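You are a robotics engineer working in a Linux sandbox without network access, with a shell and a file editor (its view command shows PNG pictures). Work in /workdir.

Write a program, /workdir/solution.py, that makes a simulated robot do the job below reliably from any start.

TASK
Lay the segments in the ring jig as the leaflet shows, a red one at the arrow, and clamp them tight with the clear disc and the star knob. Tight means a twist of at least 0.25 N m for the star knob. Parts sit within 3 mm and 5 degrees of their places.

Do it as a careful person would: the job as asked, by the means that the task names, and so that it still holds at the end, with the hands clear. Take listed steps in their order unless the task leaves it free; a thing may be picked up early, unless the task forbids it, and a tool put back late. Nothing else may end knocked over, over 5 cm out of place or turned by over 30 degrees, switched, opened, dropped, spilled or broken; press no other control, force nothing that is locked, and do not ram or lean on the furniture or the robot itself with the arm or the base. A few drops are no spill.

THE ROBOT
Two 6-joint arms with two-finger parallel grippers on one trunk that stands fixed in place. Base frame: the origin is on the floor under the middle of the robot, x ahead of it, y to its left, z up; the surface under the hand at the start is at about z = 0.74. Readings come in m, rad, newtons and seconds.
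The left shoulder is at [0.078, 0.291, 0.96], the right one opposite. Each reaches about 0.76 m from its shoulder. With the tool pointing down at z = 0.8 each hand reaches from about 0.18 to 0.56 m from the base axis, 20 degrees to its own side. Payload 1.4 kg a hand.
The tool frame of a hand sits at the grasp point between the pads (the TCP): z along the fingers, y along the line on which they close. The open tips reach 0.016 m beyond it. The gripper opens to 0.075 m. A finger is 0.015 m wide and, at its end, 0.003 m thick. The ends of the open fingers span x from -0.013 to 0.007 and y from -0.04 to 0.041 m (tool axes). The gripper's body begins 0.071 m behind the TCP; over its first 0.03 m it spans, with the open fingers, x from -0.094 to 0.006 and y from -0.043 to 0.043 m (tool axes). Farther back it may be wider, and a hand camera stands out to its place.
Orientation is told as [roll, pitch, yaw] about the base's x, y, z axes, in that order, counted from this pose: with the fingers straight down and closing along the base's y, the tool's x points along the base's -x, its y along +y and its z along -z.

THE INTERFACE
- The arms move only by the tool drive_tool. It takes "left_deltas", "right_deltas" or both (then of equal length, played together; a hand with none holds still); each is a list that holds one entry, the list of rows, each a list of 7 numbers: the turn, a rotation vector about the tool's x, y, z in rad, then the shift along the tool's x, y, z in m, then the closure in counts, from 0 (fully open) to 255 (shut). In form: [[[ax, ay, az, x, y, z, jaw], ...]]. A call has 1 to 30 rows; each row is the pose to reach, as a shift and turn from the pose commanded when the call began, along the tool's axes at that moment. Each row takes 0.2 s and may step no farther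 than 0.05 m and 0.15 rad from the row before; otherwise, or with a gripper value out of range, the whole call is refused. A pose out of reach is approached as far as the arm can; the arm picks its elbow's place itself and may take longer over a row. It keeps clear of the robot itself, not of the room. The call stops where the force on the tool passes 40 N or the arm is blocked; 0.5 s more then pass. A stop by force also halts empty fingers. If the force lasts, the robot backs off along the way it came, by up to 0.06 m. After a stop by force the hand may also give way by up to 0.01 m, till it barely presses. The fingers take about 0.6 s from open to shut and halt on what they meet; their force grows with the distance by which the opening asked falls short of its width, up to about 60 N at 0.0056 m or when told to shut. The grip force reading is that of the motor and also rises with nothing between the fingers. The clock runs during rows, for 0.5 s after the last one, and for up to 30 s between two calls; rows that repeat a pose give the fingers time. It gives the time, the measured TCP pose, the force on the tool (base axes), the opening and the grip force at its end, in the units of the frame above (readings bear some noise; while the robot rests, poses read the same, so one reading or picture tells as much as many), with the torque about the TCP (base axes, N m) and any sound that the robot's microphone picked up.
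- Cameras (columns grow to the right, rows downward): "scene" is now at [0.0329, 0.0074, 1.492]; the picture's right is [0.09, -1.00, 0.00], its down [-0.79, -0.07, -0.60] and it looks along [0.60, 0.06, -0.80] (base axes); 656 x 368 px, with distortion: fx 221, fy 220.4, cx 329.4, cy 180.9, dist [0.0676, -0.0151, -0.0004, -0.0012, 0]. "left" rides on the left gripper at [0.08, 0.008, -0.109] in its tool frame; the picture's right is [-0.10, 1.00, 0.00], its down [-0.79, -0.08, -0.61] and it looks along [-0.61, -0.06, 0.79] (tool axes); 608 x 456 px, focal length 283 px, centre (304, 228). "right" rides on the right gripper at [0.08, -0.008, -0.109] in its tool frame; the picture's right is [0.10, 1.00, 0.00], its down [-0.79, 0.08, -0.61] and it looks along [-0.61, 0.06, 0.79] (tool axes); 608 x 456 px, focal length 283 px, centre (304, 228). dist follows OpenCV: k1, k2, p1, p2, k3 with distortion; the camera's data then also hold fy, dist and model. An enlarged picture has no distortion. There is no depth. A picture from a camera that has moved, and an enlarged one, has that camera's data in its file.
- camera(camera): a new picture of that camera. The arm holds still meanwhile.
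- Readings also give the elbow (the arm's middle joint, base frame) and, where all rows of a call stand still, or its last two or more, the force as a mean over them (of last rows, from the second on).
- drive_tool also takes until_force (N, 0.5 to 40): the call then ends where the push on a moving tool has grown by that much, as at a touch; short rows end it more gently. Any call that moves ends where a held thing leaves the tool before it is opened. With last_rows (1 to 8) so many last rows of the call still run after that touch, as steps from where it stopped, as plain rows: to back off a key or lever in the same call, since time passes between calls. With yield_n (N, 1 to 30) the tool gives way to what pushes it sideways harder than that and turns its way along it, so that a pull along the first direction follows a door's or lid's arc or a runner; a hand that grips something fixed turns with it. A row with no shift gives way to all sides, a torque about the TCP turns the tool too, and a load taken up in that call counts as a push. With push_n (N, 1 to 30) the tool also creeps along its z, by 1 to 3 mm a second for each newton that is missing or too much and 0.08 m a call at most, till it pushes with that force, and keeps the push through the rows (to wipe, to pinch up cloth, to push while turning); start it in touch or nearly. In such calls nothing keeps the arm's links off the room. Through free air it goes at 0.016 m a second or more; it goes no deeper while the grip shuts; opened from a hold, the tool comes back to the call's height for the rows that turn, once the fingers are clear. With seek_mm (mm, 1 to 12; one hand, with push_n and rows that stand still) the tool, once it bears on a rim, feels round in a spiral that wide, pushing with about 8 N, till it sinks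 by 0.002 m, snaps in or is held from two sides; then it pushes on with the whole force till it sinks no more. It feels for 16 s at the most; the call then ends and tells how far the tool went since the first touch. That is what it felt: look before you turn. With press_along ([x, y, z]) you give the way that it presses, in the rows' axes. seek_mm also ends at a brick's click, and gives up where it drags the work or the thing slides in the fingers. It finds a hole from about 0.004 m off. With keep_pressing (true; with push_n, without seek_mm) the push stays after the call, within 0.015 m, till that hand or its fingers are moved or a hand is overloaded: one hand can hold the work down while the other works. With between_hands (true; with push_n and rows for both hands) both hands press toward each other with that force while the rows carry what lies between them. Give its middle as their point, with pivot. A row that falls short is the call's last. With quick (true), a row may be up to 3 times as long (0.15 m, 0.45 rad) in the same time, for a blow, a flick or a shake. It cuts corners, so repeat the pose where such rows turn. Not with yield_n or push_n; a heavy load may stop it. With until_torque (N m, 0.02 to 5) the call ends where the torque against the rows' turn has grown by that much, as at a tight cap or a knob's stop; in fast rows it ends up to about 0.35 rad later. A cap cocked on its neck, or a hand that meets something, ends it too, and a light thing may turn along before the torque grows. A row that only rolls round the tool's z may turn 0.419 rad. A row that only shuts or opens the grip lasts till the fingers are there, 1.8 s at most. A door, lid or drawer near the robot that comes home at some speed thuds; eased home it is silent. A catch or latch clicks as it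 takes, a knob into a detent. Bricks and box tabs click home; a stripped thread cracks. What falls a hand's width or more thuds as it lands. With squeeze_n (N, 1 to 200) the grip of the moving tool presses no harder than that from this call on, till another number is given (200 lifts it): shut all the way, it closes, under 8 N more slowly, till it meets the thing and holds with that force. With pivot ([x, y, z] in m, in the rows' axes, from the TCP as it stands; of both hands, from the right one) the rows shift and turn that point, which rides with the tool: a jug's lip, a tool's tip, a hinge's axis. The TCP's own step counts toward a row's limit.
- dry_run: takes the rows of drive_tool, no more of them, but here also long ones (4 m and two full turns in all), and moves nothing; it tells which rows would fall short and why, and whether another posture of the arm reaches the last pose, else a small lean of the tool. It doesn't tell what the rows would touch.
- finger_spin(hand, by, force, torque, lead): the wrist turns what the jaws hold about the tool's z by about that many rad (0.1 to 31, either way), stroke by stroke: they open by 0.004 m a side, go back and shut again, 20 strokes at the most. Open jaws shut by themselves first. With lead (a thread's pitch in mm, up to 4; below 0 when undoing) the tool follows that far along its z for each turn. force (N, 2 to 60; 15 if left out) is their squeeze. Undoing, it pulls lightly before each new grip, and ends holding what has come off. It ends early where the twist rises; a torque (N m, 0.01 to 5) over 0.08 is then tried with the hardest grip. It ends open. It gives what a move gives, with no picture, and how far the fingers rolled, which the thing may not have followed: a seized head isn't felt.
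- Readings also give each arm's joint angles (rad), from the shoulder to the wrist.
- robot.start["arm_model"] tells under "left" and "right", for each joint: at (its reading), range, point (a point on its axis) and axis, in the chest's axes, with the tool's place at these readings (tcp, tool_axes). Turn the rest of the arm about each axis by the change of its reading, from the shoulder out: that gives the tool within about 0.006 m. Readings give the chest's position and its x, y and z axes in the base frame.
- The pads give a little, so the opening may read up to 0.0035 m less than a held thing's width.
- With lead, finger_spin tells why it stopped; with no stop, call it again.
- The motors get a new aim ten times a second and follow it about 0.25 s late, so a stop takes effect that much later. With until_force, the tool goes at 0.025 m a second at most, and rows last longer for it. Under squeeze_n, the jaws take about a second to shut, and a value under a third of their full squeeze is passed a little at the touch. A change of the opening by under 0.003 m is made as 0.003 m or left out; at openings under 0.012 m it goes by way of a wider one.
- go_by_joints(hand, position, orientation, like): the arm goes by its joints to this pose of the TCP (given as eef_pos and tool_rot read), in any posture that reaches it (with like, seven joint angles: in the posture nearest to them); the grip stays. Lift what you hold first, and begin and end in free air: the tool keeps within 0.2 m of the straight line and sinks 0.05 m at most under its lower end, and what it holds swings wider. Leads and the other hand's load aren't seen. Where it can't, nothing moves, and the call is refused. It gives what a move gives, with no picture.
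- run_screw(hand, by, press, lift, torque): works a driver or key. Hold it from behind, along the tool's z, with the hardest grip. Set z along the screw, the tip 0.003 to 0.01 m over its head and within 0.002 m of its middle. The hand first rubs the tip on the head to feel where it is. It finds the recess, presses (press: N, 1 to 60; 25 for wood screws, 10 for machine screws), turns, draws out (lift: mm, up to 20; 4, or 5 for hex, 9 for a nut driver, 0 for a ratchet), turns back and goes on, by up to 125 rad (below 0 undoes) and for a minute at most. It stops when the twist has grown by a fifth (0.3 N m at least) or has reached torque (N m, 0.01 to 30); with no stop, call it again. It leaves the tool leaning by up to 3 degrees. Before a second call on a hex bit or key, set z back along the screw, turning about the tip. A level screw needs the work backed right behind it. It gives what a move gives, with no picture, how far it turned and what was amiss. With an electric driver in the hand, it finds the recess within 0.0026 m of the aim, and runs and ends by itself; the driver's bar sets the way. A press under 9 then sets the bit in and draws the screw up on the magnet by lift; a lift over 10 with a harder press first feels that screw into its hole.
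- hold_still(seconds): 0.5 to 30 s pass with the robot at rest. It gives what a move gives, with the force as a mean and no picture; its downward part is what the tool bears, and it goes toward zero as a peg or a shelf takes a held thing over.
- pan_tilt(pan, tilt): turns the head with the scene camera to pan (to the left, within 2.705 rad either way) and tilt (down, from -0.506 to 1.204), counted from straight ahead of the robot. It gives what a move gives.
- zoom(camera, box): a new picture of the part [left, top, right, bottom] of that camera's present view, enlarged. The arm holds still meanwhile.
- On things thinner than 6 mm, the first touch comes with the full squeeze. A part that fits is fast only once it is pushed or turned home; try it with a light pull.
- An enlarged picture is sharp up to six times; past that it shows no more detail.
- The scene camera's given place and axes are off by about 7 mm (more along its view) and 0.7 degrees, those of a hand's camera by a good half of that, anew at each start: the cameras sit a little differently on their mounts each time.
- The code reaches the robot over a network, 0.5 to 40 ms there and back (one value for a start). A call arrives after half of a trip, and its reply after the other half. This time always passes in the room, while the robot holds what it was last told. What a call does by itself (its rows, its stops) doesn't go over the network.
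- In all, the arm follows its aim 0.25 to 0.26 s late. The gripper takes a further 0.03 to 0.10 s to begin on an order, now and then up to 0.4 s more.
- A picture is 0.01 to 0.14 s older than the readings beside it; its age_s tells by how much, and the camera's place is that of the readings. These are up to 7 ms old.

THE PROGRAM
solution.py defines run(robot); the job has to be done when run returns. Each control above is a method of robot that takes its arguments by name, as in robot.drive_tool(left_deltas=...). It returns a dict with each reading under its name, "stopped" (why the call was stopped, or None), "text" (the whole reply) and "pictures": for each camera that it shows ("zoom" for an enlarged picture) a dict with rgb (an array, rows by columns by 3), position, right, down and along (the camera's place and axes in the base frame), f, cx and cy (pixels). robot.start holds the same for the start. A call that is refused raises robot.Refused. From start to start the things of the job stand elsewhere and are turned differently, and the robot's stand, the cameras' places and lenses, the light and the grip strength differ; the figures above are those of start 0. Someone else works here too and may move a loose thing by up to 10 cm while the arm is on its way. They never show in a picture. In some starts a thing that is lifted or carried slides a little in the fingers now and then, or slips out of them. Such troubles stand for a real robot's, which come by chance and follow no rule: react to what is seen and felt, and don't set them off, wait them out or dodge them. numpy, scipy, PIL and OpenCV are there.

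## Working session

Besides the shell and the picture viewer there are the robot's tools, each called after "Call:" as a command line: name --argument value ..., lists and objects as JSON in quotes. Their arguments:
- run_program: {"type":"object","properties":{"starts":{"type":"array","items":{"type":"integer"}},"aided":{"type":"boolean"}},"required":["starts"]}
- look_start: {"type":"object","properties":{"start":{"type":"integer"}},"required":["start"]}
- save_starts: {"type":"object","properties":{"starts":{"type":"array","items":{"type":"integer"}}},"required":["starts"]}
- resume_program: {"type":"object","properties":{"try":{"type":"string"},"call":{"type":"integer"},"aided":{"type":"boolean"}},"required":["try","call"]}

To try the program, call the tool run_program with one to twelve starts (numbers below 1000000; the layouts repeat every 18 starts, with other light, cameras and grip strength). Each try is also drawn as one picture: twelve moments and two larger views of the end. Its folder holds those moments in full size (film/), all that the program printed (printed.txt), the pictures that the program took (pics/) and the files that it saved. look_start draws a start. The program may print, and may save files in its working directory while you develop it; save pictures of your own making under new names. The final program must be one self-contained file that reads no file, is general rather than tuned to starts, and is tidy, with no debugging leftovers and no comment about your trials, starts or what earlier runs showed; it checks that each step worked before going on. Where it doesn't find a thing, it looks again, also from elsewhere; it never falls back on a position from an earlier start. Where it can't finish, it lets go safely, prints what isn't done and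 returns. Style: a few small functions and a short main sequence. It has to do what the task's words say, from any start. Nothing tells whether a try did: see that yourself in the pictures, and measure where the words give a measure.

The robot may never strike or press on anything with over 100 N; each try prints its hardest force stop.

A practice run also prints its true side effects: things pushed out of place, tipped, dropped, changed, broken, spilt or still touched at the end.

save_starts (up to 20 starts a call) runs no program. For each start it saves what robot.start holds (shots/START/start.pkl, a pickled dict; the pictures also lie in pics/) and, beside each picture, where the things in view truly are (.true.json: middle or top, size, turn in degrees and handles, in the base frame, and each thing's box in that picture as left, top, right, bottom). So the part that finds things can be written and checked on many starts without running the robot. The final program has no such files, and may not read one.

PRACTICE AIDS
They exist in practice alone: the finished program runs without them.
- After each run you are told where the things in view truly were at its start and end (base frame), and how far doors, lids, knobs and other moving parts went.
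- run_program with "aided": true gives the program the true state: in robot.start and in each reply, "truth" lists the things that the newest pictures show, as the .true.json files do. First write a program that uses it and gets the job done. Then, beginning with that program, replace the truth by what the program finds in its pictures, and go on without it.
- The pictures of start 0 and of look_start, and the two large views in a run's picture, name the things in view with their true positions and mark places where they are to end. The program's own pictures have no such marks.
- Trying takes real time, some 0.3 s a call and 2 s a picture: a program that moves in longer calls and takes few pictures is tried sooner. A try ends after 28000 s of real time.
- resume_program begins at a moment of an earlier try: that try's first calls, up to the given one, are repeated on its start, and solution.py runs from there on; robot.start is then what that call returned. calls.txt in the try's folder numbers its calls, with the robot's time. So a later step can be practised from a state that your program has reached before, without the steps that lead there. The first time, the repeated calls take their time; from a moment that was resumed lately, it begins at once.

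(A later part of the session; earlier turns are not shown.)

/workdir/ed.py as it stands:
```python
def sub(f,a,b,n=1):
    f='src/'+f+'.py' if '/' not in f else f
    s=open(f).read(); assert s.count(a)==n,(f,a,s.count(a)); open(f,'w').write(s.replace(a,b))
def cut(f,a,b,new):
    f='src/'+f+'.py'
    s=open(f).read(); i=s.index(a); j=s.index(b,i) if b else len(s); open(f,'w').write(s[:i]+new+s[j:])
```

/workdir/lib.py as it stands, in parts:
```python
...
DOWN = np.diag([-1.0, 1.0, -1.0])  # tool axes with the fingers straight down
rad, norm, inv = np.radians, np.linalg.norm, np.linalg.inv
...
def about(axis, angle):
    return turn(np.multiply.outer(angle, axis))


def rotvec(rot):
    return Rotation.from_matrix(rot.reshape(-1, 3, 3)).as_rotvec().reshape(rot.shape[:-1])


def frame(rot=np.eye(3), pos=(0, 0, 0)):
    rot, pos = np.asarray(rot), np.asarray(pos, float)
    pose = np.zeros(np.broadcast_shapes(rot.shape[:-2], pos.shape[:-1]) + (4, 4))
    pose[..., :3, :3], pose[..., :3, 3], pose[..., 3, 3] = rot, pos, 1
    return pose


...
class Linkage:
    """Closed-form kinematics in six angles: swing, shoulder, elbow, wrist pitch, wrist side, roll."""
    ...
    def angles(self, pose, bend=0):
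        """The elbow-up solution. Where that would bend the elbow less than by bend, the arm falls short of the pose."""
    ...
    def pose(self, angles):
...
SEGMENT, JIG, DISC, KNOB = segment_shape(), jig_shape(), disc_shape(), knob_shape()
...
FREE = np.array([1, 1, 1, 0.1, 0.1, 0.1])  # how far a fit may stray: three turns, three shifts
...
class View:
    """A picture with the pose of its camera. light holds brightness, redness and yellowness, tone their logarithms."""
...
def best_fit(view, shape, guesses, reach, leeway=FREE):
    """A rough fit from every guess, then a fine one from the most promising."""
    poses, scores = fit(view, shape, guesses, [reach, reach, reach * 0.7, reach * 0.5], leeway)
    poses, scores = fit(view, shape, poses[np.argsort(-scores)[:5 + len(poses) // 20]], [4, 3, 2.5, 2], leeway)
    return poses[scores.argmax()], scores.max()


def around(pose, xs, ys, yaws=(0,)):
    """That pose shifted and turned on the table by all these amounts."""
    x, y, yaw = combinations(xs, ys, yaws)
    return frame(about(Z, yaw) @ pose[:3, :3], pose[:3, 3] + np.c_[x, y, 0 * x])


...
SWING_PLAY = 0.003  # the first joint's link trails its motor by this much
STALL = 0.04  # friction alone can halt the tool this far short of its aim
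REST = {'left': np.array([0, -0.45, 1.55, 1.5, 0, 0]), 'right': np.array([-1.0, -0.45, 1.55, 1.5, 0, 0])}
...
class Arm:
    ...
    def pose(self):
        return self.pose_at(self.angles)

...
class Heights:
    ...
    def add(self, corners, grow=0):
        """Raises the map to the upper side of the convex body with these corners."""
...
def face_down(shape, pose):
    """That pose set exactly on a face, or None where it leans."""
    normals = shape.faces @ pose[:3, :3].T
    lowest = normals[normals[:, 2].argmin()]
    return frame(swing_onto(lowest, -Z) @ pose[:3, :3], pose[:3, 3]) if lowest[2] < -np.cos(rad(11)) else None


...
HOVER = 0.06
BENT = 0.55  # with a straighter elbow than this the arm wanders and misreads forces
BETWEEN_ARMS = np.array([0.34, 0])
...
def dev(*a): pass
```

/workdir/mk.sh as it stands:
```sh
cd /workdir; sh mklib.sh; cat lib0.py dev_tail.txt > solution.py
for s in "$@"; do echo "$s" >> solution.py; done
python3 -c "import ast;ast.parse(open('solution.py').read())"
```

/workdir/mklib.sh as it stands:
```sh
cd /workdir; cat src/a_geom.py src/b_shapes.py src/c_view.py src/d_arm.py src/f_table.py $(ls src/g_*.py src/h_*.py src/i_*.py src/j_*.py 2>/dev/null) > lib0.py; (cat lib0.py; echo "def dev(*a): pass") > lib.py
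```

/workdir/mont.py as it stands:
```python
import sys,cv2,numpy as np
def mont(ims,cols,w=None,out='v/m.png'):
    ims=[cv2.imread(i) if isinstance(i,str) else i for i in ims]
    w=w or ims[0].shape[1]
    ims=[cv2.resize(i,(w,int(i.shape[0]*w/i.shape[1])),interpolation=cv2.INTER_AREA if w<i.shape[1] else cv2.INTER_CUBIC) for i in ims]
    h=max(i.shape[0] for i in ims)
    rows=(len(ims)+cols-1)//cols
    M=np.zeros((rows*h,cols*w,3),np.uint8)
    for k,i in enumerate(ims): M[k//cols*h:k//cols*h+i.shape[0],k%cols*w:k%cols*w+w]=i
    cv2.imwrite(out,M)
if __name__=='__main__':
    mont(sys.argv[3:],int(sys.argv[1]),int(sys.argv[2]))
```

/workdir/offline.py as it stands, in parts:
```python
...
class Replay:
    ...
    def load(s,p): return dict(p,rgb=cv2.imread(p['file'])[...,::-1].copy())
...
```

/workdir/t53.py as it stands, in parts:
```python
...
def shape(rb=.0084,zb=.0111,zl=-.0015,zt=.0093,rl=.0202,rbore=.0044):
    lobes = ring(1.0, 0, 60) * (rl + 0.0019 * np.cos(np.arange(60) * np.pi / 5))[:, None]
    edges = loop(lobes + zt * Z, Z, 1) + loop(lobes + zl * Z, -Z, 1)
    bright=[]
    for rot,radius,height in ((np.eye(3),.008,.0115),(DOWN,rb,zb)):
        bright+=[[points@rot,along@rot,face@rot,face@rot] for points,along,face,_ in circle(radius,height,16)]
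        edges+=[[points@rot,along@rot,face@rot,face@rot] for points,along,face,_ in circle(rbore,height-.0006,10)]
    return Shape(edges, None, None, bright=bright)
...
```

View /workdir/runs/044_start110/film.png

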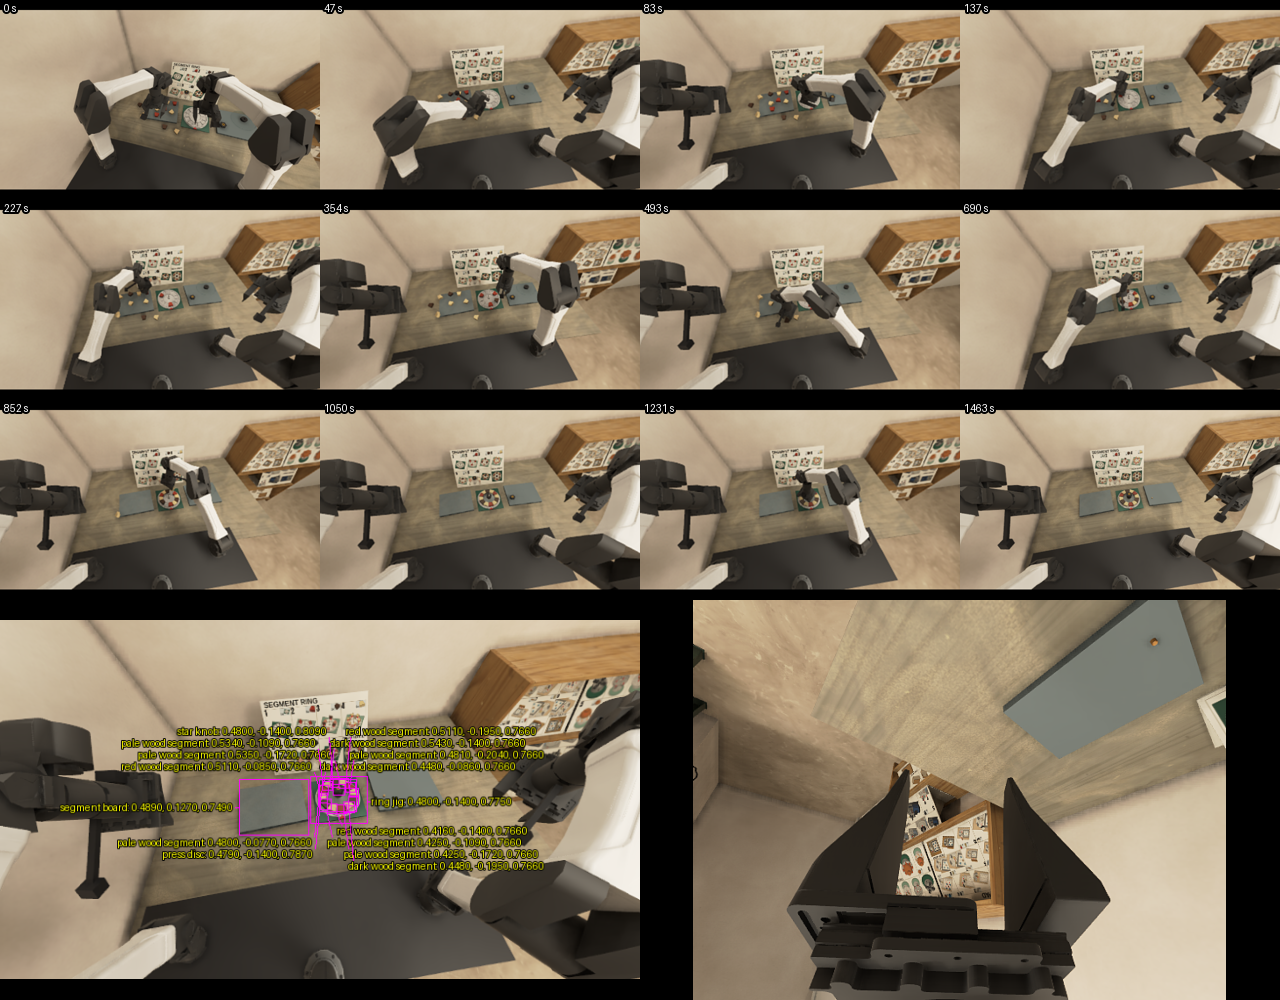

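```bash
cd /workdir && python3 - <<'E'
from ed import *
sub('d_arm', '''STALL = 0.04  # friction alone can halt the tool this far short of its aim''', '''STALL = 0.04  # a blocked tool that is this near to its aim may go on''')
sub('h_plan', '''BENT = 0.55  # with a straighter elbow than this the arm wanders and misreads forces''', '''BENT = 0.55  # an elbow that is straighter than this holds the hand poorly''')
E
sh mk.sh "BENT=0" "STEPS=12"
```

```text
(no output)
```

Call:
run_program --starts '[110]'

```text
start 110: the program ran to its end; ended at 703 s after 469 calls; force stops 0; side effects: none; picture: runs/045_start110/film.png
truly, at the start (base frame, m): ring jig middle [0.48, -0.14, 0.775], turned -90.0 degrees; red wood segment middle [0.497, 0.105, 0.768], turned 80.0 degrees; pale wood segment middle [0.393, 0.261, 0.763], turned -49.0 degrees; dark wood segment middle [0.565, 0.17, 0.768], turned -125.0 degrees; pale wood segment middle [0.334, -0.015, 0.75], turned 156.0 degrees; red wood segment middle [0.422, 0.155, 0.768], turned -90.0 degrees; pale wood segment middle [0.557, 0.099, 0.768], turned -93.0 degrees; dark wood segment middle [0.494, 0.327, 0.75], turned -20.0 degrees; pale wood segment middle [0.471, 0.045, 0.768], turned -34.0 degrees; red wood segment middle [0.56, 0.035, 0.768], turned -80.0 degrees; pale wood segment middle [0.473, 0.165, 0.768], turned -111.0 degrees; dark wood segment middle [0.346, 0.075, 0.75], turned 90.0 degrees; pale wood segment middle [0.549, 0.251, 0.768], turned 119.0 degrees; press disc middle [0.532, -0.472, 0.769], turned 91.0 degrees; star knob middle [0.45, -0.325, 0.769], turned -91.0 degrees; segment board middle [0.489, 0.127, 0.749], turned -87.0 degrees
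truly, at the end (base frame, m): ring jig middle [0.48, -0.14, 0.775], turned -90.0 degrees; red wood segment middle [0.417, -0.14, 0.766], turned 90.0 degrees; pale wood segment middle [0.393, 0.261, 0.763], turned -49.0 degrees; dark wood segment middle [0.449, -0.086, 0.766], turned 30.0 degrees; pale wood segment middle [0.48, -0.203, 0.766], turned 180.0 degrees; red wood segment middle [0.511, -0.085, 0.766], turned -30.0 degrees; pale wood segment middle [0.557, 0.099, 0.768], turned -93.0 degrees; dark wood segment middle [0.543, -0.141, 0.766], turned 90.0 degrees; pale wood segment middle [0.48, -0.078, 0.766], turned 0.0 degrees; red wood segment middle [0.512, -0.195, 0.766], turned -150.0 degrees; pale wood segment middle [0.473, 0.165, 0.768], turned -111.0 degrees; dark wood segment middle [0.448, -0.195, 0.766], turned -30.0 degrees; pale wood segment middle [0.549, 0.251, 0.768], turned 119.0 degrees; press disc middle [0.532, -0.472, 0.769], turned 91.0 degrees; star knob middle [0.45, -0.325, 0.769], turned -91.0 degrees; press board middle [0.488, -0.421, 0.753], turned -91.0 degrees
Trying again: the fingers did not close on the part
Traceback (most recent call last):
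  File "solution.py", line 1498, in run
    _run(_dev['robot'])
    ~~~~^^^^^^^^^^^^^^^
  File "solution.py", line 1399, in run
    dev_state(arms, table)  # DEV
    ~~~~~~~~~^^^^^^^^^^^^^
  File "solution.py", line 1452, in dev_state
    if len(_dev["states"]) > STEPS: raise KeyError('STEPS')
                                    ^^^^^^^^^^^^^^^^^^^^^^^
KeyError: 'STEPS'
```

```bash
cd /workdir && d=$(ls -d runs/*_start110 | tail -1); echo $d; grep -E "REPLY|TROUBLE|move |survey|grip " $d/dev.txt | cut -c1-190
```

```text
runs/045_start110
[93 104s] survey  filled [] loose DKrrrdddpppppp 
[93 104s] move l red at [0.423 0.149 0.768] c2.3 w30/48 tilt0 
[100 115s] grip l width 0.0290 miss [-1.1  0.6 -0.9] 
[127 166s] survey  filled [8] loose DKrrdddpppppp 
[127 166s] move l red at [0.499 0.099 0.768] c2.3 w30/48 tilt0 
[134 178s] grip l width 0.0290 miss [ 0.7  0.1 -0.7] 
[161 228s] survey  filled [0, 8] loose DKrdddpppppp 
[161 228s] move l red at [0.562 0.028 0.768] c4.0 w30/48 tilt0 
[168 239s] grip l width 0.0290 miss [-0.8 -1.4 -0.6] 
[182 256s] survey  filled [0, 8] loose DKdddppppppr 
[182 256s] move r red at [ 0.324 -0.121  0.75 ] c0.8 w30/48 tilt0 
[189 268s] grip r width 0.0290 miss [-0.3 -0.3 -0.1] 
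[215 308s] survey  filled [0, 4, 8] loose DKdddpppppp 
[215 308s] move r dark at [0.348 0.068 0.75 ] c1.3 w30/48 tilt0 
[222 323s] grip r width 0.0290 miss [-1.2  0.8 -0. ] 
[242 346s] survey  filled [0, 2, 4, 8] loose DKddpppppp 
[242 346s] move l dark at [0.495 0.321 0.75 ] c2.5 w30/48 tilt0 
[249 357s] grip l width 0.0293 miss [-0.6 -1.1 -0.9] 
[263 372s] survey  filled [0, 2, 4, 8] loose DKdppppppd 
[263 372s] move r dark at [0.32  0.045 0.75 ] c1.0 w30/48 tilt0 
[271 389s] grip r width 0.0290 miss [ 1.6  0.1 -0.9] 
[334 493s] survey  filled [0, 2, 4, 6, 8] loose DKdpppppp 
[334 493s] move l dark at [0.567 0.164 0.768] c2.7 w30/48 tilt0 
[341 505s] grip l width 0.0293 miss [-0.1 -0.4 -0.5] 
[355 521s] survey  filled [0, 2, 4, 6, 8] loose DKppppppd 
[355 521s] move r dark at [0.322 0.041 0.75 ] c0.9 w30/48 tilt0 
[362 535s] grip r width 0.0293 miss [-1.5 -2.  -1.4] 
[382 557s] survey  filled [0, 2, 4, 6, 8, 10] loose DKpppppp 
[382 557s] move r pale at [ 0.336 -0.022  0.75 ] c0.8 w30/48 tilt0 
[390 574s] grip r width 0.0290 miss [1.1 1.4 0.3] 
[420 619s] survey  filled [0, 2, 3, 4, 6, 8, 10] loose DKppppp 
[420 619s] move r pale at [0.474 0.038 0.768] c1.1 w30/48 tilt0 
[429 641s] grip r width 0.0000 miss [ 1.6  1.5 -0.5] 
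[431 644s] TROUBLE  the fingers did not close on the part 
[437 652s] survey  filled [0, 2, 3, 4, 6, 8, 10] loose DKppppp 
[437 652s] move l pale at [0.502 0.12  0.768] c2.3 w30/48 tilt0 
[444 664s] grip l width 0.0290 miss [-1.4  0.4 -0.4] 
```

```bash
cd /workdir && sh mk.sh "BENT=0" "STEPS=9" && cat >> solution.py <<'E'
_choose = choose_move
def choose_move(arms, table, whim):
    try:
        return _choose(arms[1:], table, whim)
    except Trouble:
        return _choose(arms, table, whim)
E
```

```text
(no output)
```

Call:
run_program --starts '[110]'

```text
start 110: the program ran to its end; ended at 311 s after 206 calls; force stops 0; side effects: none; picture: runs/046_start110/film.png
truly, at the start (base frame, m): ring jig middle [0.48, -0.14, 0.775], turned -90.0 degrees; red wood segment middle [0.497, 0.105, 0.768], turned 80.0 degrees; pale wood segment middle [0.393, 0.261, 0.763], turned -49.0 degrees; dark wood segment middle [0.565, 0.17, 0.768], turned -125.0 degrees; pale wood segment middle [0.334, -0.015, 0.75], turned 156.0 degrees; red wood segment middle [0.422, 0.155, 0.768], turned -90.0 degrees; pale wood segment middle [0.557, 0.099, 0.768], turned -93.0 degrees; dark wood segment middle [0.494, 0.327, 0.75], turned -20.0 degrees; pale wood segment middle [0.471, 0.045, 0.768], turned -34.0 degrees; red wood segment middle [0.56, 0.035, 0.768], turned -80.0 degrees; pale wood segment middle [0.473, 0.165, 0.768], turned -111.0 degrees; dark wood segment middle [0.346, 0.075, 0.75], turned 90.0 degrees; pale wood segment middle [0.549, 0.251, 0.768], turned 119.0 degrees; press disc middle [0.532, -0.472, 0.769], turned 91.0 degrees; star knob middle [0.45, -0.325, 0.769], turned -91.0 degrees; segment board middle [0.489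, 0.127, 0.749], turned -87.0 degrees
truly, at the end (base frame, m): ring jig middle [0.48, -0.14, 0.775], turned -90.0 degrees; red wood segment middle [0.292, 0.032, 0.75], turned 149.0 degrees; pale wood segment middle [0.393, 0.261, 0.763], turned -49.0 degrees; dark wood segment middle [0.565, 0.17, 0.768], turned -125.0 degrees; pale wood segment middle [0.334, -0.015, 0.75], turned 156.0 degrees; red wood segment middle [0.43, 0.218, 0.768], turned -91.0 degrees; pale wood segment middle [0.557, 0.099, 0.768], turned -93.0 degrees; dark wood segment middle [0.494, 0.327, 0.75], turned -20.0 degrees; pale wood segment middle [0.471, 0.045, 0.768], turned -34.0 degrees; red wood segment middle [0.56, 0.035, 0.768], turned -80.0 degrees; pale wood segment middle [0.473, 0.165, 0.768], turned -111.0 degrees; dark wood segment middle [0.346, 0.075, 0.75], turned 90.0 degrees; pale wood segment middle [0.549, 0.251, 0.768], turned 119.0 degrees; press disc middle [0.532, -0.472, 0.769], turned 91.0 degrees; star knob middle [0.45, -0.325, 0.769], turned -91.0 degrees; press board middle [0.488, -0.421, 0.753], turned -91.0 degrees
Trying again: the part is not where it was
Trying again: the part is not where it was
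Trying again: the part is not where it was
Trying again: the right arm stopped: stopped in row 2 (right hand): the arm was blocked; the commanded pose is now the measured one
Trying again: the part is not where it was
Trying again: the fingers did not close on the part
Trying again: the part is not where it was
Trying again: the part is not where it was
Trying again: the part is not where it was
Traceback (most recent call last):
  File "solution.py", line 1498, in run
    _run(_dev['robot'])
    ~~~~^^^^^^^^^^^^^^^
  File "solution.py", line 1399, in run
    dev_state(arms, table)  # DEV
    ~~~~~~~~~^^^^^^^^^^^^^
  File "solution.py", line 1452, in dev_state
    if len(_dev["states"]) > STEPS: raise KeyError('STEPS')
                                    ^^^^^^^^^^^^^^^^^^^^^^^
KeyError: 'STEPS'
```

```bash
cd /workdir && d=$(ls -d runs/*_start110 | tail -1); echo $d; grep -E "REPLY|TROUBLE|move |survey|grip " $d/dev.txt | cut -c1-190
```

```text
runs/046_start110
[93 103s] survey  filled [] loose DKrrrdddpppppp 
[93 103s] move r red at [0.562 0.028 0.768] c2.4 w30/48 tilt0 
[94 110s] REPLY drive_tool stopped in row 26 (right hand): the arm was blocked; the commanded pose is now the measured one []
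[97 112s] TROUBLE  the part is not where it was 
[103 119s] survey  filled [] loose DKrrdddppppppr 
[103 119s] move r red at [0.562 0.028 0.768] c2.4 w30/48 tilt0 
[104 127s] REPLY drive_tool stopped in row 26 (right hand): the arm was blocked; the commanded pose is now the measured one []
[107 129s] TROUBLE  the part is not where it was 
[113 136s] survey  filled [] loose DKrrdddppppppr 
[113 136s] move r red at [0.562 0.028 0.768] c2.5 w30/48 tilt0 
[114 144s] REPLY drive_tool stopped in row 26 (right hand): the arm was blocked; the commanded pose is now the measured one []
[117 145s] TROUBLE  the part is not where it was 
[118 146s] REPLY drive_tool stopped in row 2 (right hand): the arm was blocked; the commanded pose is now the measured one []
[118 146s] TROUBLE  the right arm stopped: stopped in row 2 (right hand): the arm was blocked; the commanded pose is now the measured one 
[124 154s] survey  filled [] loose DKrrdddppppppr 
[124 154s] move r red at [0.562 0.029 0.768] c3.3 w30/48 tilt0 
[125 161s] REPLY drive_tool stopped in row 26 (right hand): the arm was blocked; the commanded pose is now the measured one []
[128 163s] TROUBLE  the part is not where it was 
[134 171s] survey  filled [] loose DKrrdddppppppr 
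[134 171s] move r red at [0.423 0.149 0.768] c4.0 w30/48 tilt0 
[145 200s] grip r width 0.0000 miss [1.2 1.  0.3] 
[147 204s] REPLY drive_tool stopped in row 6 (right hand): the arm was blocked; the commanded pose is now the measured one []
[147 204s] TROUBLE  the fingers did not close on the part 
[153 212s] survey  filled [] loose DKrdddpppppprr 
[153 212s] move r red at [0.562 0.029 0.768] c3.3 w30/48 tilt0 
[154 220s] REPLY drive_tool stopped in row 26 (right hand): the arm was blocked; the commanded pose is now the measured one []
[157 222s] TROUBLE  the part is not where it was 
[163 229s] survey  filled [] loose DKrdddpppppprr 
[163 229s] move r red at [0.562 0.029 0.768] c3.1 w30/48 tilt0 
[164 237s] REPLY drive_tool stopped in row 26 (right hand): the arm was blocked; the commanded pose is now the measured one []
[167 239s] TROUBLE  the part is not where it was 
[173 246s] survey  filled [] loose DKrdddpppppprr 
[173 246s] move r red at [0.499 0.099 0.768] c3.6 w30/48 tilt0 
[178 257s] TROUBLE  the part is not where it was 
[184 265s] survey  filled [] loose DKdddpppppprrr 
[184 265s] move r red at [0.499 0.099 0.768] c5.6 w30/48 tilt0 
[195 292s] grip r width 0.0290 miss [-1.1 -0.5 -4.4] 
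```

```bash
cd /workdir && grep -E " take " runs/046_start110/dev.txt | cut -c1-150; python3 mont.py 4 450 $(ls runs/046_start110/d*_take.jpg | head -8); python3 - <<'E'
import pickle, numpy as np
np.set_printoptions(precision=3, suppress=True, linewidth=200)
d=pickle.load(open('/workdir/runs/046_start110/dev.pkl','rb'))
for v in d['views']:
    if 'take' in v['name']: print(v['name'], v['tool'][:3,3], v['tool'][:3,2])
s=d['states'][93][1]; print(s['offsets'], s['base'][:3,3])
E
```

```text
[97 112s] take r 0.38 off [ 8.4 -6.6  3.6] 8.7deg d019_take.jpg
[107 129s] take r 0.31 off [10.2 -6.8 -2.4] 8.2deg d021_take.jpg
[117 145s] take r 0.33 off [ 9.8 -4.9  5.5] 7.6deg d023_take.jpg
[128 163s] take r 0.30 off [ 9.6 -6.4 -5.2] 10.2deg d025_take.jpg
[139 182s] take r 0.44 off [0.1 5.9 6. ] 7.1deg d027_take.jpg
[157 222s] take r 0.31 off [-3.8 -0.7  2.4] 10.9deg d029_take.jpg
[167 239s] take r 0.29 off [10.6 -4.8 -1.7] 10.4deg d031_take.jpg
[178 257s] take r 0.41 off [  6.5  10.5 -10.3] 12.2deg d033_take.jpg
[189 276s] take r 0.42 off [4.3 7.6 5.5] 7.4deg d035_take.jpg
d019_take.jpg [0.555 0.019 0.836] [-0.115  0.483 -0.868]
d021_take.jpg [0.551 0.02  0.831] [-0.14   0.472 -0.87 ]
d023_take.jpg [0.549 0.016 0.838] [-0.133  0.47  -0.873]
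d025_take.jpg [0.554 0.021 0.836] [-0.125  0.481 -0.868]
d027_take.jpg [0.425 0.146 0.852] [ 0.005  0.512 -0.859]
d029_take.jpg [0.561 0.023 0.844] [-0.087  0.494 -0.865]
d031_take.jpg [0.555 0.019 0.836] [-0.119  0.475 -0.872]
d033_take.jpg [0.493 0.093 0.845] [ 0.071  0.487 -0.87 ]
d035_take.jpg [0.497 0.094 0.845] [ 0.085  0.491 -0.867]Traceback (most recent call last):
  File "<stdin>", line 6, in <module>
KeyError: 93
```

View /workdir/v/m.png

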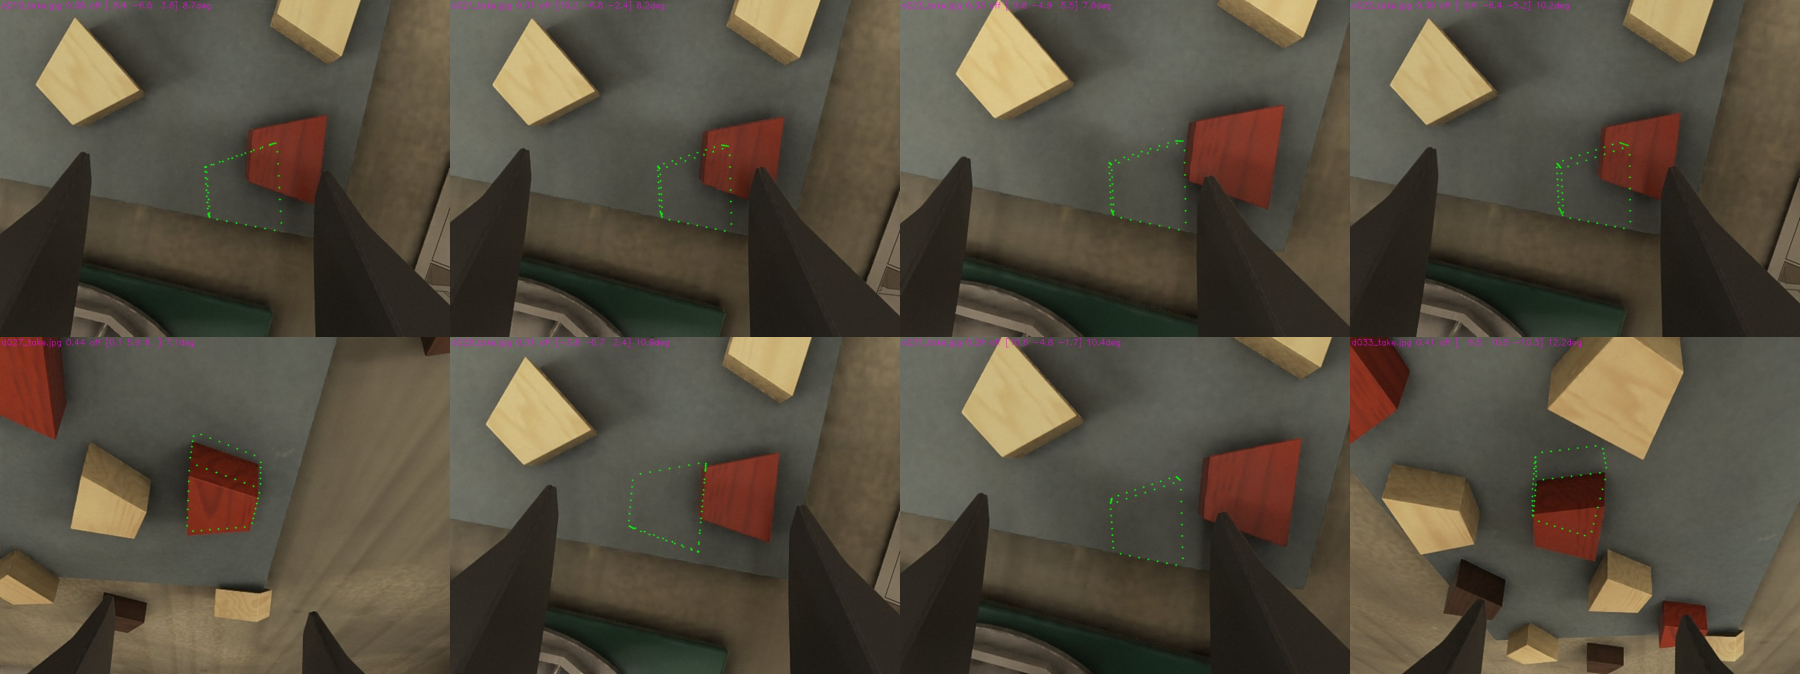

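```bash
cd /workdir && cat > t64.py <<'E'
from lib import *
import pickle, sys
np.set_printoptions(precision=3, suppress=True, linewidth=200)
def mk(v):
    w=View(dict(rgb=cv2.imdecode(v['rgb'],1),f=v['f'],cx=0,cy=0),v['pose']); w.middle=v['middle']
    w.hidden=np.unpackbits(v['hidden'])[:w.rgb.shape[0]*w.rgb.shape[1]].reshape(w.rgb.shape[:2]); return w
run=sys.argv[1]
d=pickle.load(open(f'runs/{run}/dev.pkl','rb'))
sts=d['states']; st=sts[min(sts)]
a=st[1]; T=st[2]
link=Linkage.__new__(Linkage); link.__dict__.update(a['link'])
print('offsets',a['offsets'],'base',a['base'][:3,3],rotvec(a['base'][:3,:3]),'mount',rotvec((inv(a['told_mount'])@a['mount'])[:3,:3]),(inv(a['told_mount'])@a['mount'])[:3,3])
parts=sts[sorted(sts)[1]][2]['loose']
for v in d['views']:
    if 'take' not in v['name']: continue
    w=mk(v); seen0=v['marks'][0]
    k,p=min(parts,key=lambda q:norm((q[1]-seen0)[:3,3]))
    span=np.arange(-8,9)*0.005
    seen,score=best_fit(w,SEGMENT,around(p,span,span),8,FREE)
    ang=link.angles(inv(a['base'])@v['tool'])
    print(v['name'],f'{score:.2f}','off',((seen-p)[:3,3]*1e3).round(1),np.degrees(rotvec(seen[:3,:3]@p[:3,:3].T)).round(1),'model angles',ang,'pitch',ang[1:4].sum().round(2))
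E
sed -n 1,30p src/c_view.py | head -40; python3 t64.py 046_start110; grep -E " (cal|calibrated) r" runs/046_start110/dev.txt | cut -c1-220
```

```text
# ---------------------------------------------------------------- pictures and edge fitting

CHANNELS = np.array([[1 / 3, 1 / 3, 1 / 3], [1, -1, 0], [0, 1, -1]])
FREE = np.array([1, 1, 1, 0.1, 0.1, 0.1])  # how far a fit may stray: three turns, three shifts
LEVEL = np.array([1, 1, 1, 0.1, 0.1, 0.0001])
RESTING = np.array([0.0005, 0.0005, 1, 0.1, 0.1, 0.0001])
IN_POCKET = np.array([0.005, 0.005, 0.1, 0.003, 0.003, 0.0003])
ON_STUD = np.array([0.0005, 0.0005, 1, 0.0002, 0.0002, 0.1])


def camera_pose(picture):
    axes = np.c_[picture['right'], picture['down'], picture['along']]
    return frame(Rotation.from_matrix(axes).as_matrix(), picture['position'])


def sample(image, pixels):
    grid = pixels.reshape(-1, 2).astype(np.float32)
    padded = np.resize(grid, (len(grid) // 512 + 1, 512, 2))
    values = cv2.remap(image, padded, None, cv2.INTER_LINEAR, borderMode=cv2.BORDER_REPLICATE)
    return values.reshape((-1,) + image.shape[2:])[:len(grid)].reshape(pixels.shape[:-1] + image.shape[2:])


class View:
    """A picture with the pose of its camera. light holds brightness, redness and yellowness, tone their logarithms."""

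    def __init__(self, picture, pose):
        self.rgb, self.f, self.pose = picture['rgb'], picture['f'], pose
        self.middle = np.array([picture['cx'], picture['cy']]) - 0.5
offsets [-0.007 -0.022  0.007  0.171 -0.037 -0.034] base [ 0.019 -0.019 -0.006] [-0.006  0.022  0.007] mount [-0.003 -0.004  0.006] [ 0.001 -0.002 -0.001]
d019_take.jpg 0.81 off [21.2  9.7 10. ] [ 0.4 -3.1 -0.5] model angles [ 0.414  1.161  0.47   1.382 -0.507  1.854] pitch 3.01
d021_take.jpg 0.80 off [24.4 11.2  5. ] [ 1.1 -0.   0.2] model angles [ 0.418  1.189  0.43   1.423 -0.506  1.853] pitch 3.04
d023_take.jpg 0.64 off [37.  22.1 10.6] [-0.6 -6.4 -1.1] model angles [ 0.414  1.146  0.484  1.408 -0.501  1.852] pitch 3.04
d025_take.jpg 0.80 off [23.1 12.3  4.2] [1.1 0.2 0.2] model angles [ 0.418  1.177  0.44   1.405 -0.508  1.864] pitch 3.02
d027_take.jpg 0.88 off [0.3 9.7 6.2] [ 2.   0.  -0.1] model angles [ 0.902  0.961  0.655  1.066 -0.304 -0.608] pitch 2.68
d029_take.jpg 0.81 off [23.4 11.3  5.2] [1.  0.  0.2] model angles [ 0.416  1.157  0.452  1.368 -0.505  1.864] pitch 2.98
d031_take.jpg 0.63 off [38.6 31.7  2.8] [0.3 0.1 1.7] model angles [ 0.415  1.166  0.459  1.396 -0.5    1.87 ] pitch 3.02
d033_take.jpg 0.89 off [ 4.8 11.7  5.1] [ 1.7 -0.  -0.1] model angles [ 0.749  1.02   0.559  1.126 -0.301 -0.583] pitch 2.71
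d035_take.jpg 0.89 off [ 5.1 11.6  5.7] [ 1.7 -0.  -0. ] model angles [ 0.747  1.02   0.565  1.107 -0.295 -0.584] pitch 2.69
[61 67s] cal r 0.23 [0.0283 0.0363 0.009 ] d010_cal.jpg
[65 72s] cal r 0.63 [0.0324 0.0094 0.0063] d011_cal.jpg
[69 76s] cal r 0.65 [-0.0012  0.0045  0.0088] d012_cal.jpg
[73 80s] cal r 0.66 [-0.0006 -0.0001  0.0023] d013_cal.jpg
[77 85s] cal r 0.63 [0.0021 0.0008 0.0013] d014_cal.jpg
[81 90s] cal r 0.65 [ 0.     -0.0006 -0.0018] d015_cal.jpg
[85 94s] cal r 0.68 [0.0002 0.0007 0.0017] d016_cal.jpg
[89 98s] cal r 0.65 [0.0008 0.0006 0.0001] d017_cal.jpg
[91 103s] calibrated r [7, array([-0.007, -0.022,  0.007,  0.171, -0.037, -0.034]), array([ 0.0187, -0.0193, -0.0064]), array([ 0.0824, -0.0066, -0.1082])] 
```

```bash
cd /workdir && grep -E " (take) r" runs/044_start110/dev.txt | cut -d' ' -f3- | sed 's/ d[0-9]*_.*//' | tr '\n' ';'; echo; grep -E " jig r" runs/044_start110/dev.txt | cut -d' ' -f5- | sed 's/ d[0-9]*_.*//' | awk 'NR%4==1' | tr '\n' ';'; echo; cat > t65.py <<'E'
import pickle, glob, numpy as np
np.set_printoptions(precision=3, suppress=True, linewidth=220)
O=[]
for f in sorted(glob.glob('runs/0[234]*/dev.pkl')):
    try: st=pickle.load(open(f,'rb'))['states']
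    except Exception: continue
    if not st: continue
    s=st[min(st)]
    O+=[(f[5:19],k,s[k]['offsets']) for k in (0,1)]
A=np.array([o[2] for o in O]); print(len(A),'mean',A.mean(0),'std',A.std(0),'max',abs(A).max(0))
for o in sorted(O,key=lambda o:-abs(o[2][3]))[:9]: print(o)
E
python3 t65.py
```

```text
take r 0.89 off [-0.8  4.  -0.4] 0.7deg;take r 0.82 off [-1.3  6.4  4.6] 1.9deg;take r 0.81 off [-0.6  4.7  2.8] 1.1deg;take r 0.81 off [-0.1  5.2  2.9] 1.3deg;take r 0.83 off [-1.5  3.8  1.8] 0.2deg;take r 0.86 off [1.8 6.  5. ] 0.9deg;take r 0.82 off [-1.1  5.2  2.3] 0.3deg;take r 0.83 off [-0.5  5.7  2.5] 1.2deg;take r 0.83 off [-0.7  4.4  2.2] 1.0deg;take r 0.82 off [-0.6  3.6  2. ] 0.4deg;take r 0.72 off [ 2.1 -6.9 -0.1] 0.2deg;take r 0.71 off [-0.3 -2.4 -3.3] 0.8deg;
0.68 off [ 3.   1.4 -1. ] 0.2deg;0.65 off [-0.1  0.9 -0.6] 0.4deg;0.69 off [ 0.8  0.3 -0.7] 0.2deg;0.70 off [ 1.   0.4 -1.2] 0.2deg;0.67 off [-0.9  0.6 -1.8] 0.2deg;0.67 off [-1.  -1.2  3.9] 0.5deg;0.69 off [2.9 3.2 0.8] 0.3deg;0.71 off [3.4 2.7 0.2] 0.5deg;0.68 off [-0.3  2.6  0. ] 0.4deg;0.72 off [0.7 1.6 2.3] 0.6deg;0.67 off [ 0.9  1.4 -0.1] 0.3deg;0.67 off [-0.1  0.3 -2.5] 0.1deg;
112 mean [ 0.004 -0.     0.008  0.001  0.002 -0.014] std [0.01  0.008 0.007 0.048 0.022 0.037] max [0.029 0.023 0.024 0.179 0.05  0.109]
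('044_start110/d', 1, array([-0.011, -0.022,  0.003,  0.179, -0.036, -0.036]))
('028_start56/de', 1, array([-0.006, -0.023,  0.004,  0.177, -0.036, -0.032]))
('027_start38/de', 1, array([-0.003, -0.019,  0.005,  0.175, -0.037, -0.033]))
('045_start110/d', 1, array([-0.007, -0.022,  0.005,  0.172, -0.035, -0.036]))
('046_start110/d', 1, array([-0.007, -0.022,  0.007,  0.171, -0.037, -0.034]))
('027_start44/de', 0, array([ 0.017,  0.008, -0.006,  0.064, -0.028,  0.066]))
('027_start45/de', 0, array([ 0.015, -0.006,  0.004,  0.063,  0.042, -0.031]))
('020_start7/dev', 0, array([ 0.009,  0.011,  0.003, -0.061,  0.029, -0.032]))
('021_start7/dev', 0, array([ 0.009,  0.011,  0.003, -0.061,  0.029, -0.032]))
```

```bash
cd /workdir && head -4 runs/041_start110/printed.txt | cut -c1-200; cat > t66.py <<'E'
from lib import *
import pickle
np.set_printoptions(precision=3, suppress=True, linewidth=200)
for s in (0,1,2,3):
    st=pickle.load(open(f'shots/{s}/start.pkl','rb'))
    for side in ('left','right'):
        m=st['arm_model'][side]; L=Linkage(m,st['chest position'])
        rot = Rotation.from_euler('xyz', st[side + '_tool_rot']).as_matrix() @ DOWN
        a=L.angles(frame(rot,st[side+'_eef_pos'])); j=np.array(st[side+'_joint angles'])[[0,1,3,4,5,6]]
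        print(s,side,'foot',L.foot,'jut %.4f'%L.jut,'links',L.links,'wrist',L.wrist,'a-j',a-j, 'tcp-read',np.add(m['tcp'],st['chest position'])-st[side+'_eef_pos'])
st=pickle.load(open(f'shots/2/start.pkl','rb')); L=Linkage(st['arm_model']['right'],st['chest position'])
for pos,rot,j in [([0.5642, 0.0557, 0.9051],[0.29, 0.53, -1.285],[0.435, 1.164, 0.0, 0.55, 1.023, 1.117, 1.892]),
  ([0.5523, 0.05, 0.8704],[0.205, 0.518, -1.327],[0.435, 1.161, 0.0, 0.672, 0.979, 1.117, 1.892]),
  ([0.4849, 0.0194, 0.8702],[0.143, 0.508, -1.355],[0.435, 0.81, 0.0, 1.318, 0.74, 1.117, 1.89]),
  ([0.4084, 0.1855, 0.8469],[-0.154, -0.831, 1.639],[0.873, 0.88, 0.0, 1.271, 0.232, 1.164, -0.534]),
  ([0.5425, 0.0486, 0.9431],[0.068, -0.688, 0.166],[0.667, 0.941, 0.0, 0.7, 0.848, 1.819, 0.393])]:
    a=L.angles(frame(Rotation.from_euler('xyz',rot).as_matrix()@DOWN,pos)); print(a, a-np.array(j)[[0,1,3,4,5,6]])
E
python3 t66.py
```

```text
[ 0.435  1.161  0.318  1.258 -0.452  1.894]
[ 0.43  0.8   0.4   1.2  -0.44  1.89] miss [ 0.003 -0.005 -0.034  0.023  0.005 -0.002] [-0.002 -0.     0.012] None
   hold [ 0.002  0.029 -0.003  0.016  0.005 -0.001] [ 0.001  0.001 -0.018] [3.5, 1.7, 1.4]
   zero [ 0.002  0.029 -0.004  0.017  0.005 -0.001] [ 0.001  0.001 -0.018] None
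0 left foot [0.06 0.3  0.96] jut 0.0199 links [0.264 0.252 0.074] wrist [-0.044  0.    -0.166] a-j [-0.956  0.002 -0.241  0.241 -1.542 -0.952] tcp-read [0. 0. 0.]
0 right foot [ 0.06 -0.3   0.96] jut 0.0200 links [0.264 0.252 0.074] wrist [-0.044  0.    -0.166] a-j [-0.003 -0.003 -0.236  0.238 -1.571 -0.001] tcp-read [-0.  0.  0.]
1 left foot [0.06 0.3  0.96] jut 0.0200 links [0.264 0.252 0.074] wrist [-0.044  0.    -0.166] a-j [-1.413  0.001 -0.24   0.24  -1.549 -1.403] tcp-read [-0.  0.  0.]
1 right foot [ 0.06 -0.3   0.96] jut 0.0199 links [0.264 0.252 0.074] wrist [-0.044 -0.    -0.166] a-j [-0.001 -0.001 -0.24   0.239 -1.571 -0.002] tcp-read [ 0.  0. -0.]
2 left foot [0.06 0.3  0.96] jut 0.0200 links [0.264 0.252 0.074] wrist [-0.044  0.    -0.166] a-j [-0.936 -0.    -0.24   0.24  -1.542 -0.934] tcp-read [-0. -0.  0.]
2 right foot [ 0.06 -0.3   0.96] jut 0.0200 links [0.264 0.252 0.074] wrist [-0.044  0.    -0.166] a-j [-0.001 -0.    -0.24   0.24  -1.573  0.001] tcp-read [ 0.  0. -0.]
3 left foot [0.06 0.3  0.96] jut 0.0200 links [0.264 0.252 0.074] wrist [-0.044 -0.    -0.166] a-j [-1.002  0.001 -0.239  0.239 -1.547 -0.994] tcp-read [ 0.  0. -0.]
3 right foot [ 0.06 -0.3   0.96] jut 0.0200 links [0.264 0.252 0.074] wrist [-0.044  0.    -0.166] a-j [ 0.001  0.    -0.24   0.239 -1.571  0.002] tcp-read [ 0. -0.  0.]
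[ 0.435  1.162  0.316  1.259 -0.452  1.894] [-0.    -0.002 -0.234  0.236 -1.569  0.002]
[ 0.435  1.159  0.433  1.219 -0.453  1.893] [-0.    -0.002 -0.239  0.24  -1.57   0.001]
[ 0.435  0.81   1.076  0.981 -0.454  1.891] [ 0.    -0.    -0.242  0.241 -1.571  0.001]
[ 0.873  0.88   1.032  0.471 -0.407 -0.534] [-0.    -0.    -0.239  0.239 -1.571 -0.   ]
[0.667 0.94  0.462 1.088 0.247 0.392] [-0.    -0.001 -0.238  0.24  -1.572 -0.001]
```

```bash
cd /workdir && cat > t67.py <<'E'
from lib import *
import pickle, sys, re
np.set_printoptions(precision=3, suppress=True, linewidth=200)
def data(run, k=1):
    d=pickle.load(open(f'runs/{run}/dev.pkl','rb')); sts=d['states']; st=sts[min(sts)]; a=st[k]; jig=st[2]['jig']
    link=Linkage.__new__(Linkage); link.__dict__.update(a['link'])
    lines={l.split()[-1]:l for l in open(f'runs/{run}/dev.txt') if l.strip().endswith('.jpg')}
    out=[]
    for v in d['views']:
        l=lines[v['name']].split()
        if l[2] not in('jig','take') or l[3]!='lr'[k] or float(l[4])<0.6: continue
        seen=v['marks'][0]
        if l[2]=='jig': cam=jig@inv(seen)@v['pose']
        else:
            t=float(l[1][:-2]); later=[s for s in sorted(sts) if s>t]
            if not later: continue
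            # parts as surveyed before this take
            off=np.array(re.findall(r'-?\d+\.\d*',lines[v['name']].split('off')[1].split(']')[0]),float)/1e3
            rot=np.eye(3) if face_down(SEGMENT,seen) is None else face_down(SEGMENT,seen)[:3,:3]@seen[:3,:3].T
            if abs(seen[2,3]-0.77)>0.03: continue
            cam=frame(rot@seen[:3,:3],seen[:3,3]-off)@inv(seen)@v['pose']
        mot=link.angles(inv(a['base'])@v['tool'])-a['offsets']
        out.append((l[2],mot,cam,v['tool']))
    return link,a,out,st
if __name__=='__main__':
  for run in sys.argv[1:]:
    link,a,out,st=data(run)
    print(run,'left base',st[0]['base'][:3,3],'right base',a['base'][:3,3],rotvec(a['base'][:3,:3]),'jig',st[2]['jig'][:2,3])
    last=None
    for kind,mot,cam,tool in sorted(out,key=lambda o:o[1][0]):
        if last is not None and abs(mot-last).max()<0.2: continue
        last=mot; true=cam@inv(a['mount']); read=link.pose(mot); sw=about(Z,-mot[0])
        print(kind[0],mot.round(2),'pitch %.2f'%mot[1:4].sum(),'dpos(rad,tan,z)',(sw@(true-read)[:3,3]*1e3).round(0),'drot',sw@rotvec(true[:3,:3]@read[:3,:3].T),'resid',((true-tool)[:3,3]*1e3).round(0))
E
python3 t67.py 027_start38 | cut -c1-170 | head -40
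```

```text
027_start38 left base [ 0.011  0.012 -0.   ] right base [ 0.031 -0.011 -0.008] [-0.005  0.018  0.009] jig [ 0.489 -0.136]
t [-0.46  0.84  0.9   1.23  0.03  1.4 ] pitch 2.96 dpos(rad,tan,z) [-3. 30. -8.] drot [0.012 0.178 0.041] resid [-3.  7.  0.]
t [ 0.05  0.49  1.5   0.97  0.04 -0.95] pitch 2.96 dpos(rad,tan,z) [ 9.  0. -7.] drot [0.029 0.183 0.042] resid [1. 1. 2.]
j [0.24 0.78 1.22 0.95 0.03 0.27] pitch 2.96 dpos(rad,tan,z) [  2. -10.  -2.] drot [0.032 0.185 0.046] resid [-1. -0.  2.]
j [0.27 0.53 1.54 0.82 0.11 0.82] pitch 2.90 dpos(rad,tan,z) [  2. -10.  -7.] drot [0.032 0.182 0.046] resid [-0.  1.  2.]
j [0.27 0.56 1.67 0.73 0.02 1.35] pitch 2.96 dpos(rad,tan,z) [  2. -11.  -6.] drot [0.024 0.183 0.043] resid [0. 0. 3.]
j [ 0.27  0.77  1.22  0.83  0.   -0.22] pitch 2.82 dpos(rad,tan,z) [  1. -12.  -9.] drot [0.027 0.183 0.047] resid [-2. -1.  2.]
j [0.28 0.5  1.64 0.82 0.03 1.36] pitch 2.96 dpos(rad,tan,z) [  2. -11.  -7.] drot [0.026 0.184 0.043] resid [0. 0. 2.]
j [ 0.28  0.82  1.18  0.87  0.01 -0.21] pitch 2.86 dpos(rad,tan,z) [  1. -13.  -6.] drot [0.031 0.181 0.047] resid [-2. -2.  3.]
t [0.31 0.41 1.58 0.85 0.07 0.19] pitch 2.84 dpos(rad,tan,z) [  1. -14.  -8.] drot [0.036 0.19  0.047] resid [-0. -0.  2.]
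j [0.33 0.97 0.73 1.27 0.03 1.41] pitch 2.96 dpos(rad,tan,z) [ -7. -13. -11.] drot [0.028 0.184 0.041] resid [-7. -3. -1.]
j [ 0.36  0.97  0.73  1.28  0.05 -0.66] pitch 2.98 dpos(rad,tan,z) [ -4. -16.  -7.] drot [0.041 0.181 0.044] resid [-6. -3. -1.]
j [ 0.43  1.02  0.76  1.16  0.01 -1.11] pitch 2.94 dpos(rad,tan,z) [ -5. -19. -11.] drot [0.031 0.188 0.044] resid [-5. -4. -0.]
j [ 0.5   0.64  1.19  1.14  0.01 -1.3 ] pitch 2.98 dpos(rad,tan,z) [ -0. -22. -12.] drot [0.047 0.19  0.047] resid [ 1. -1. -1.]
j [ 0.51  0.56  1.35  1.06  0.04 -1.9 ] pitch 2.97 dpos(rad,tan,z) [  0. -21. -16.] drot [0.04  0.185 0.043] resid [ 1. -1.  0.]
j [ 0.52  0.64  1.2   1.13  0.04 -1.37] pitch 2.96 dpos(rad,tan,z) [ -0. -21. -13.] drot [0.043 0.187 0.046] resid [ 0. -0. -0.]
j [0.56 0.85 0.99 1.12 0.05 0.06] pitch 2.97 dpos(rad,tan,z) [ -7. -26.  -4.] drot [0.035 0.192 0.044] resid [-1. -3.  0.]
t [0.79 0.56 1.47 0.95 0.04 1.25] pitch 2.98 dpos(rad,tan,z) [-15. -34.  -8.] drot [0.043 0.185 0.043] resid [ 2. -2. -1.]
t [0.82 0.27 1.88 0.69 0.05 0.07] pitch 2.84 dpos(rad,tan,z) [-15. -37.  -9.] drot [0.037 0.194 0.047] resid [ 2. -3.  0.]
t [ 0.84  1.09  0.45  1.43  0.05 -1.67] pitch 2.97 dpos(rad,tan,z) [-19. -32. -19.] drot [0.027 0.182 0.042] resid [-5. -7. -5.]
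t [0.86 0.66 1.29 1.   0.05 0.63] pitch 2.96 dpos(rad,tan,z) [-17. -37.  -5.] drot [0.049 0.194 0.044] resid [ 2. -3. -1.]
t [0.95 0.62 1.37 0.99 0.05 1.51] pitch 2.98 dpos(rad,tan,z) [-21. -36. -10.] drot [0.039 0.194 0.042] resid [ 1. -1. -2.]
t [ 1.02  0.84  0.98  1.05 -0.01 -0.52] pitch 2.86 dpos(rad,tan,z) [-23. -40. -12.] drot [0.026 0.204 0.045] resid [ 2. -4. -3.]
```

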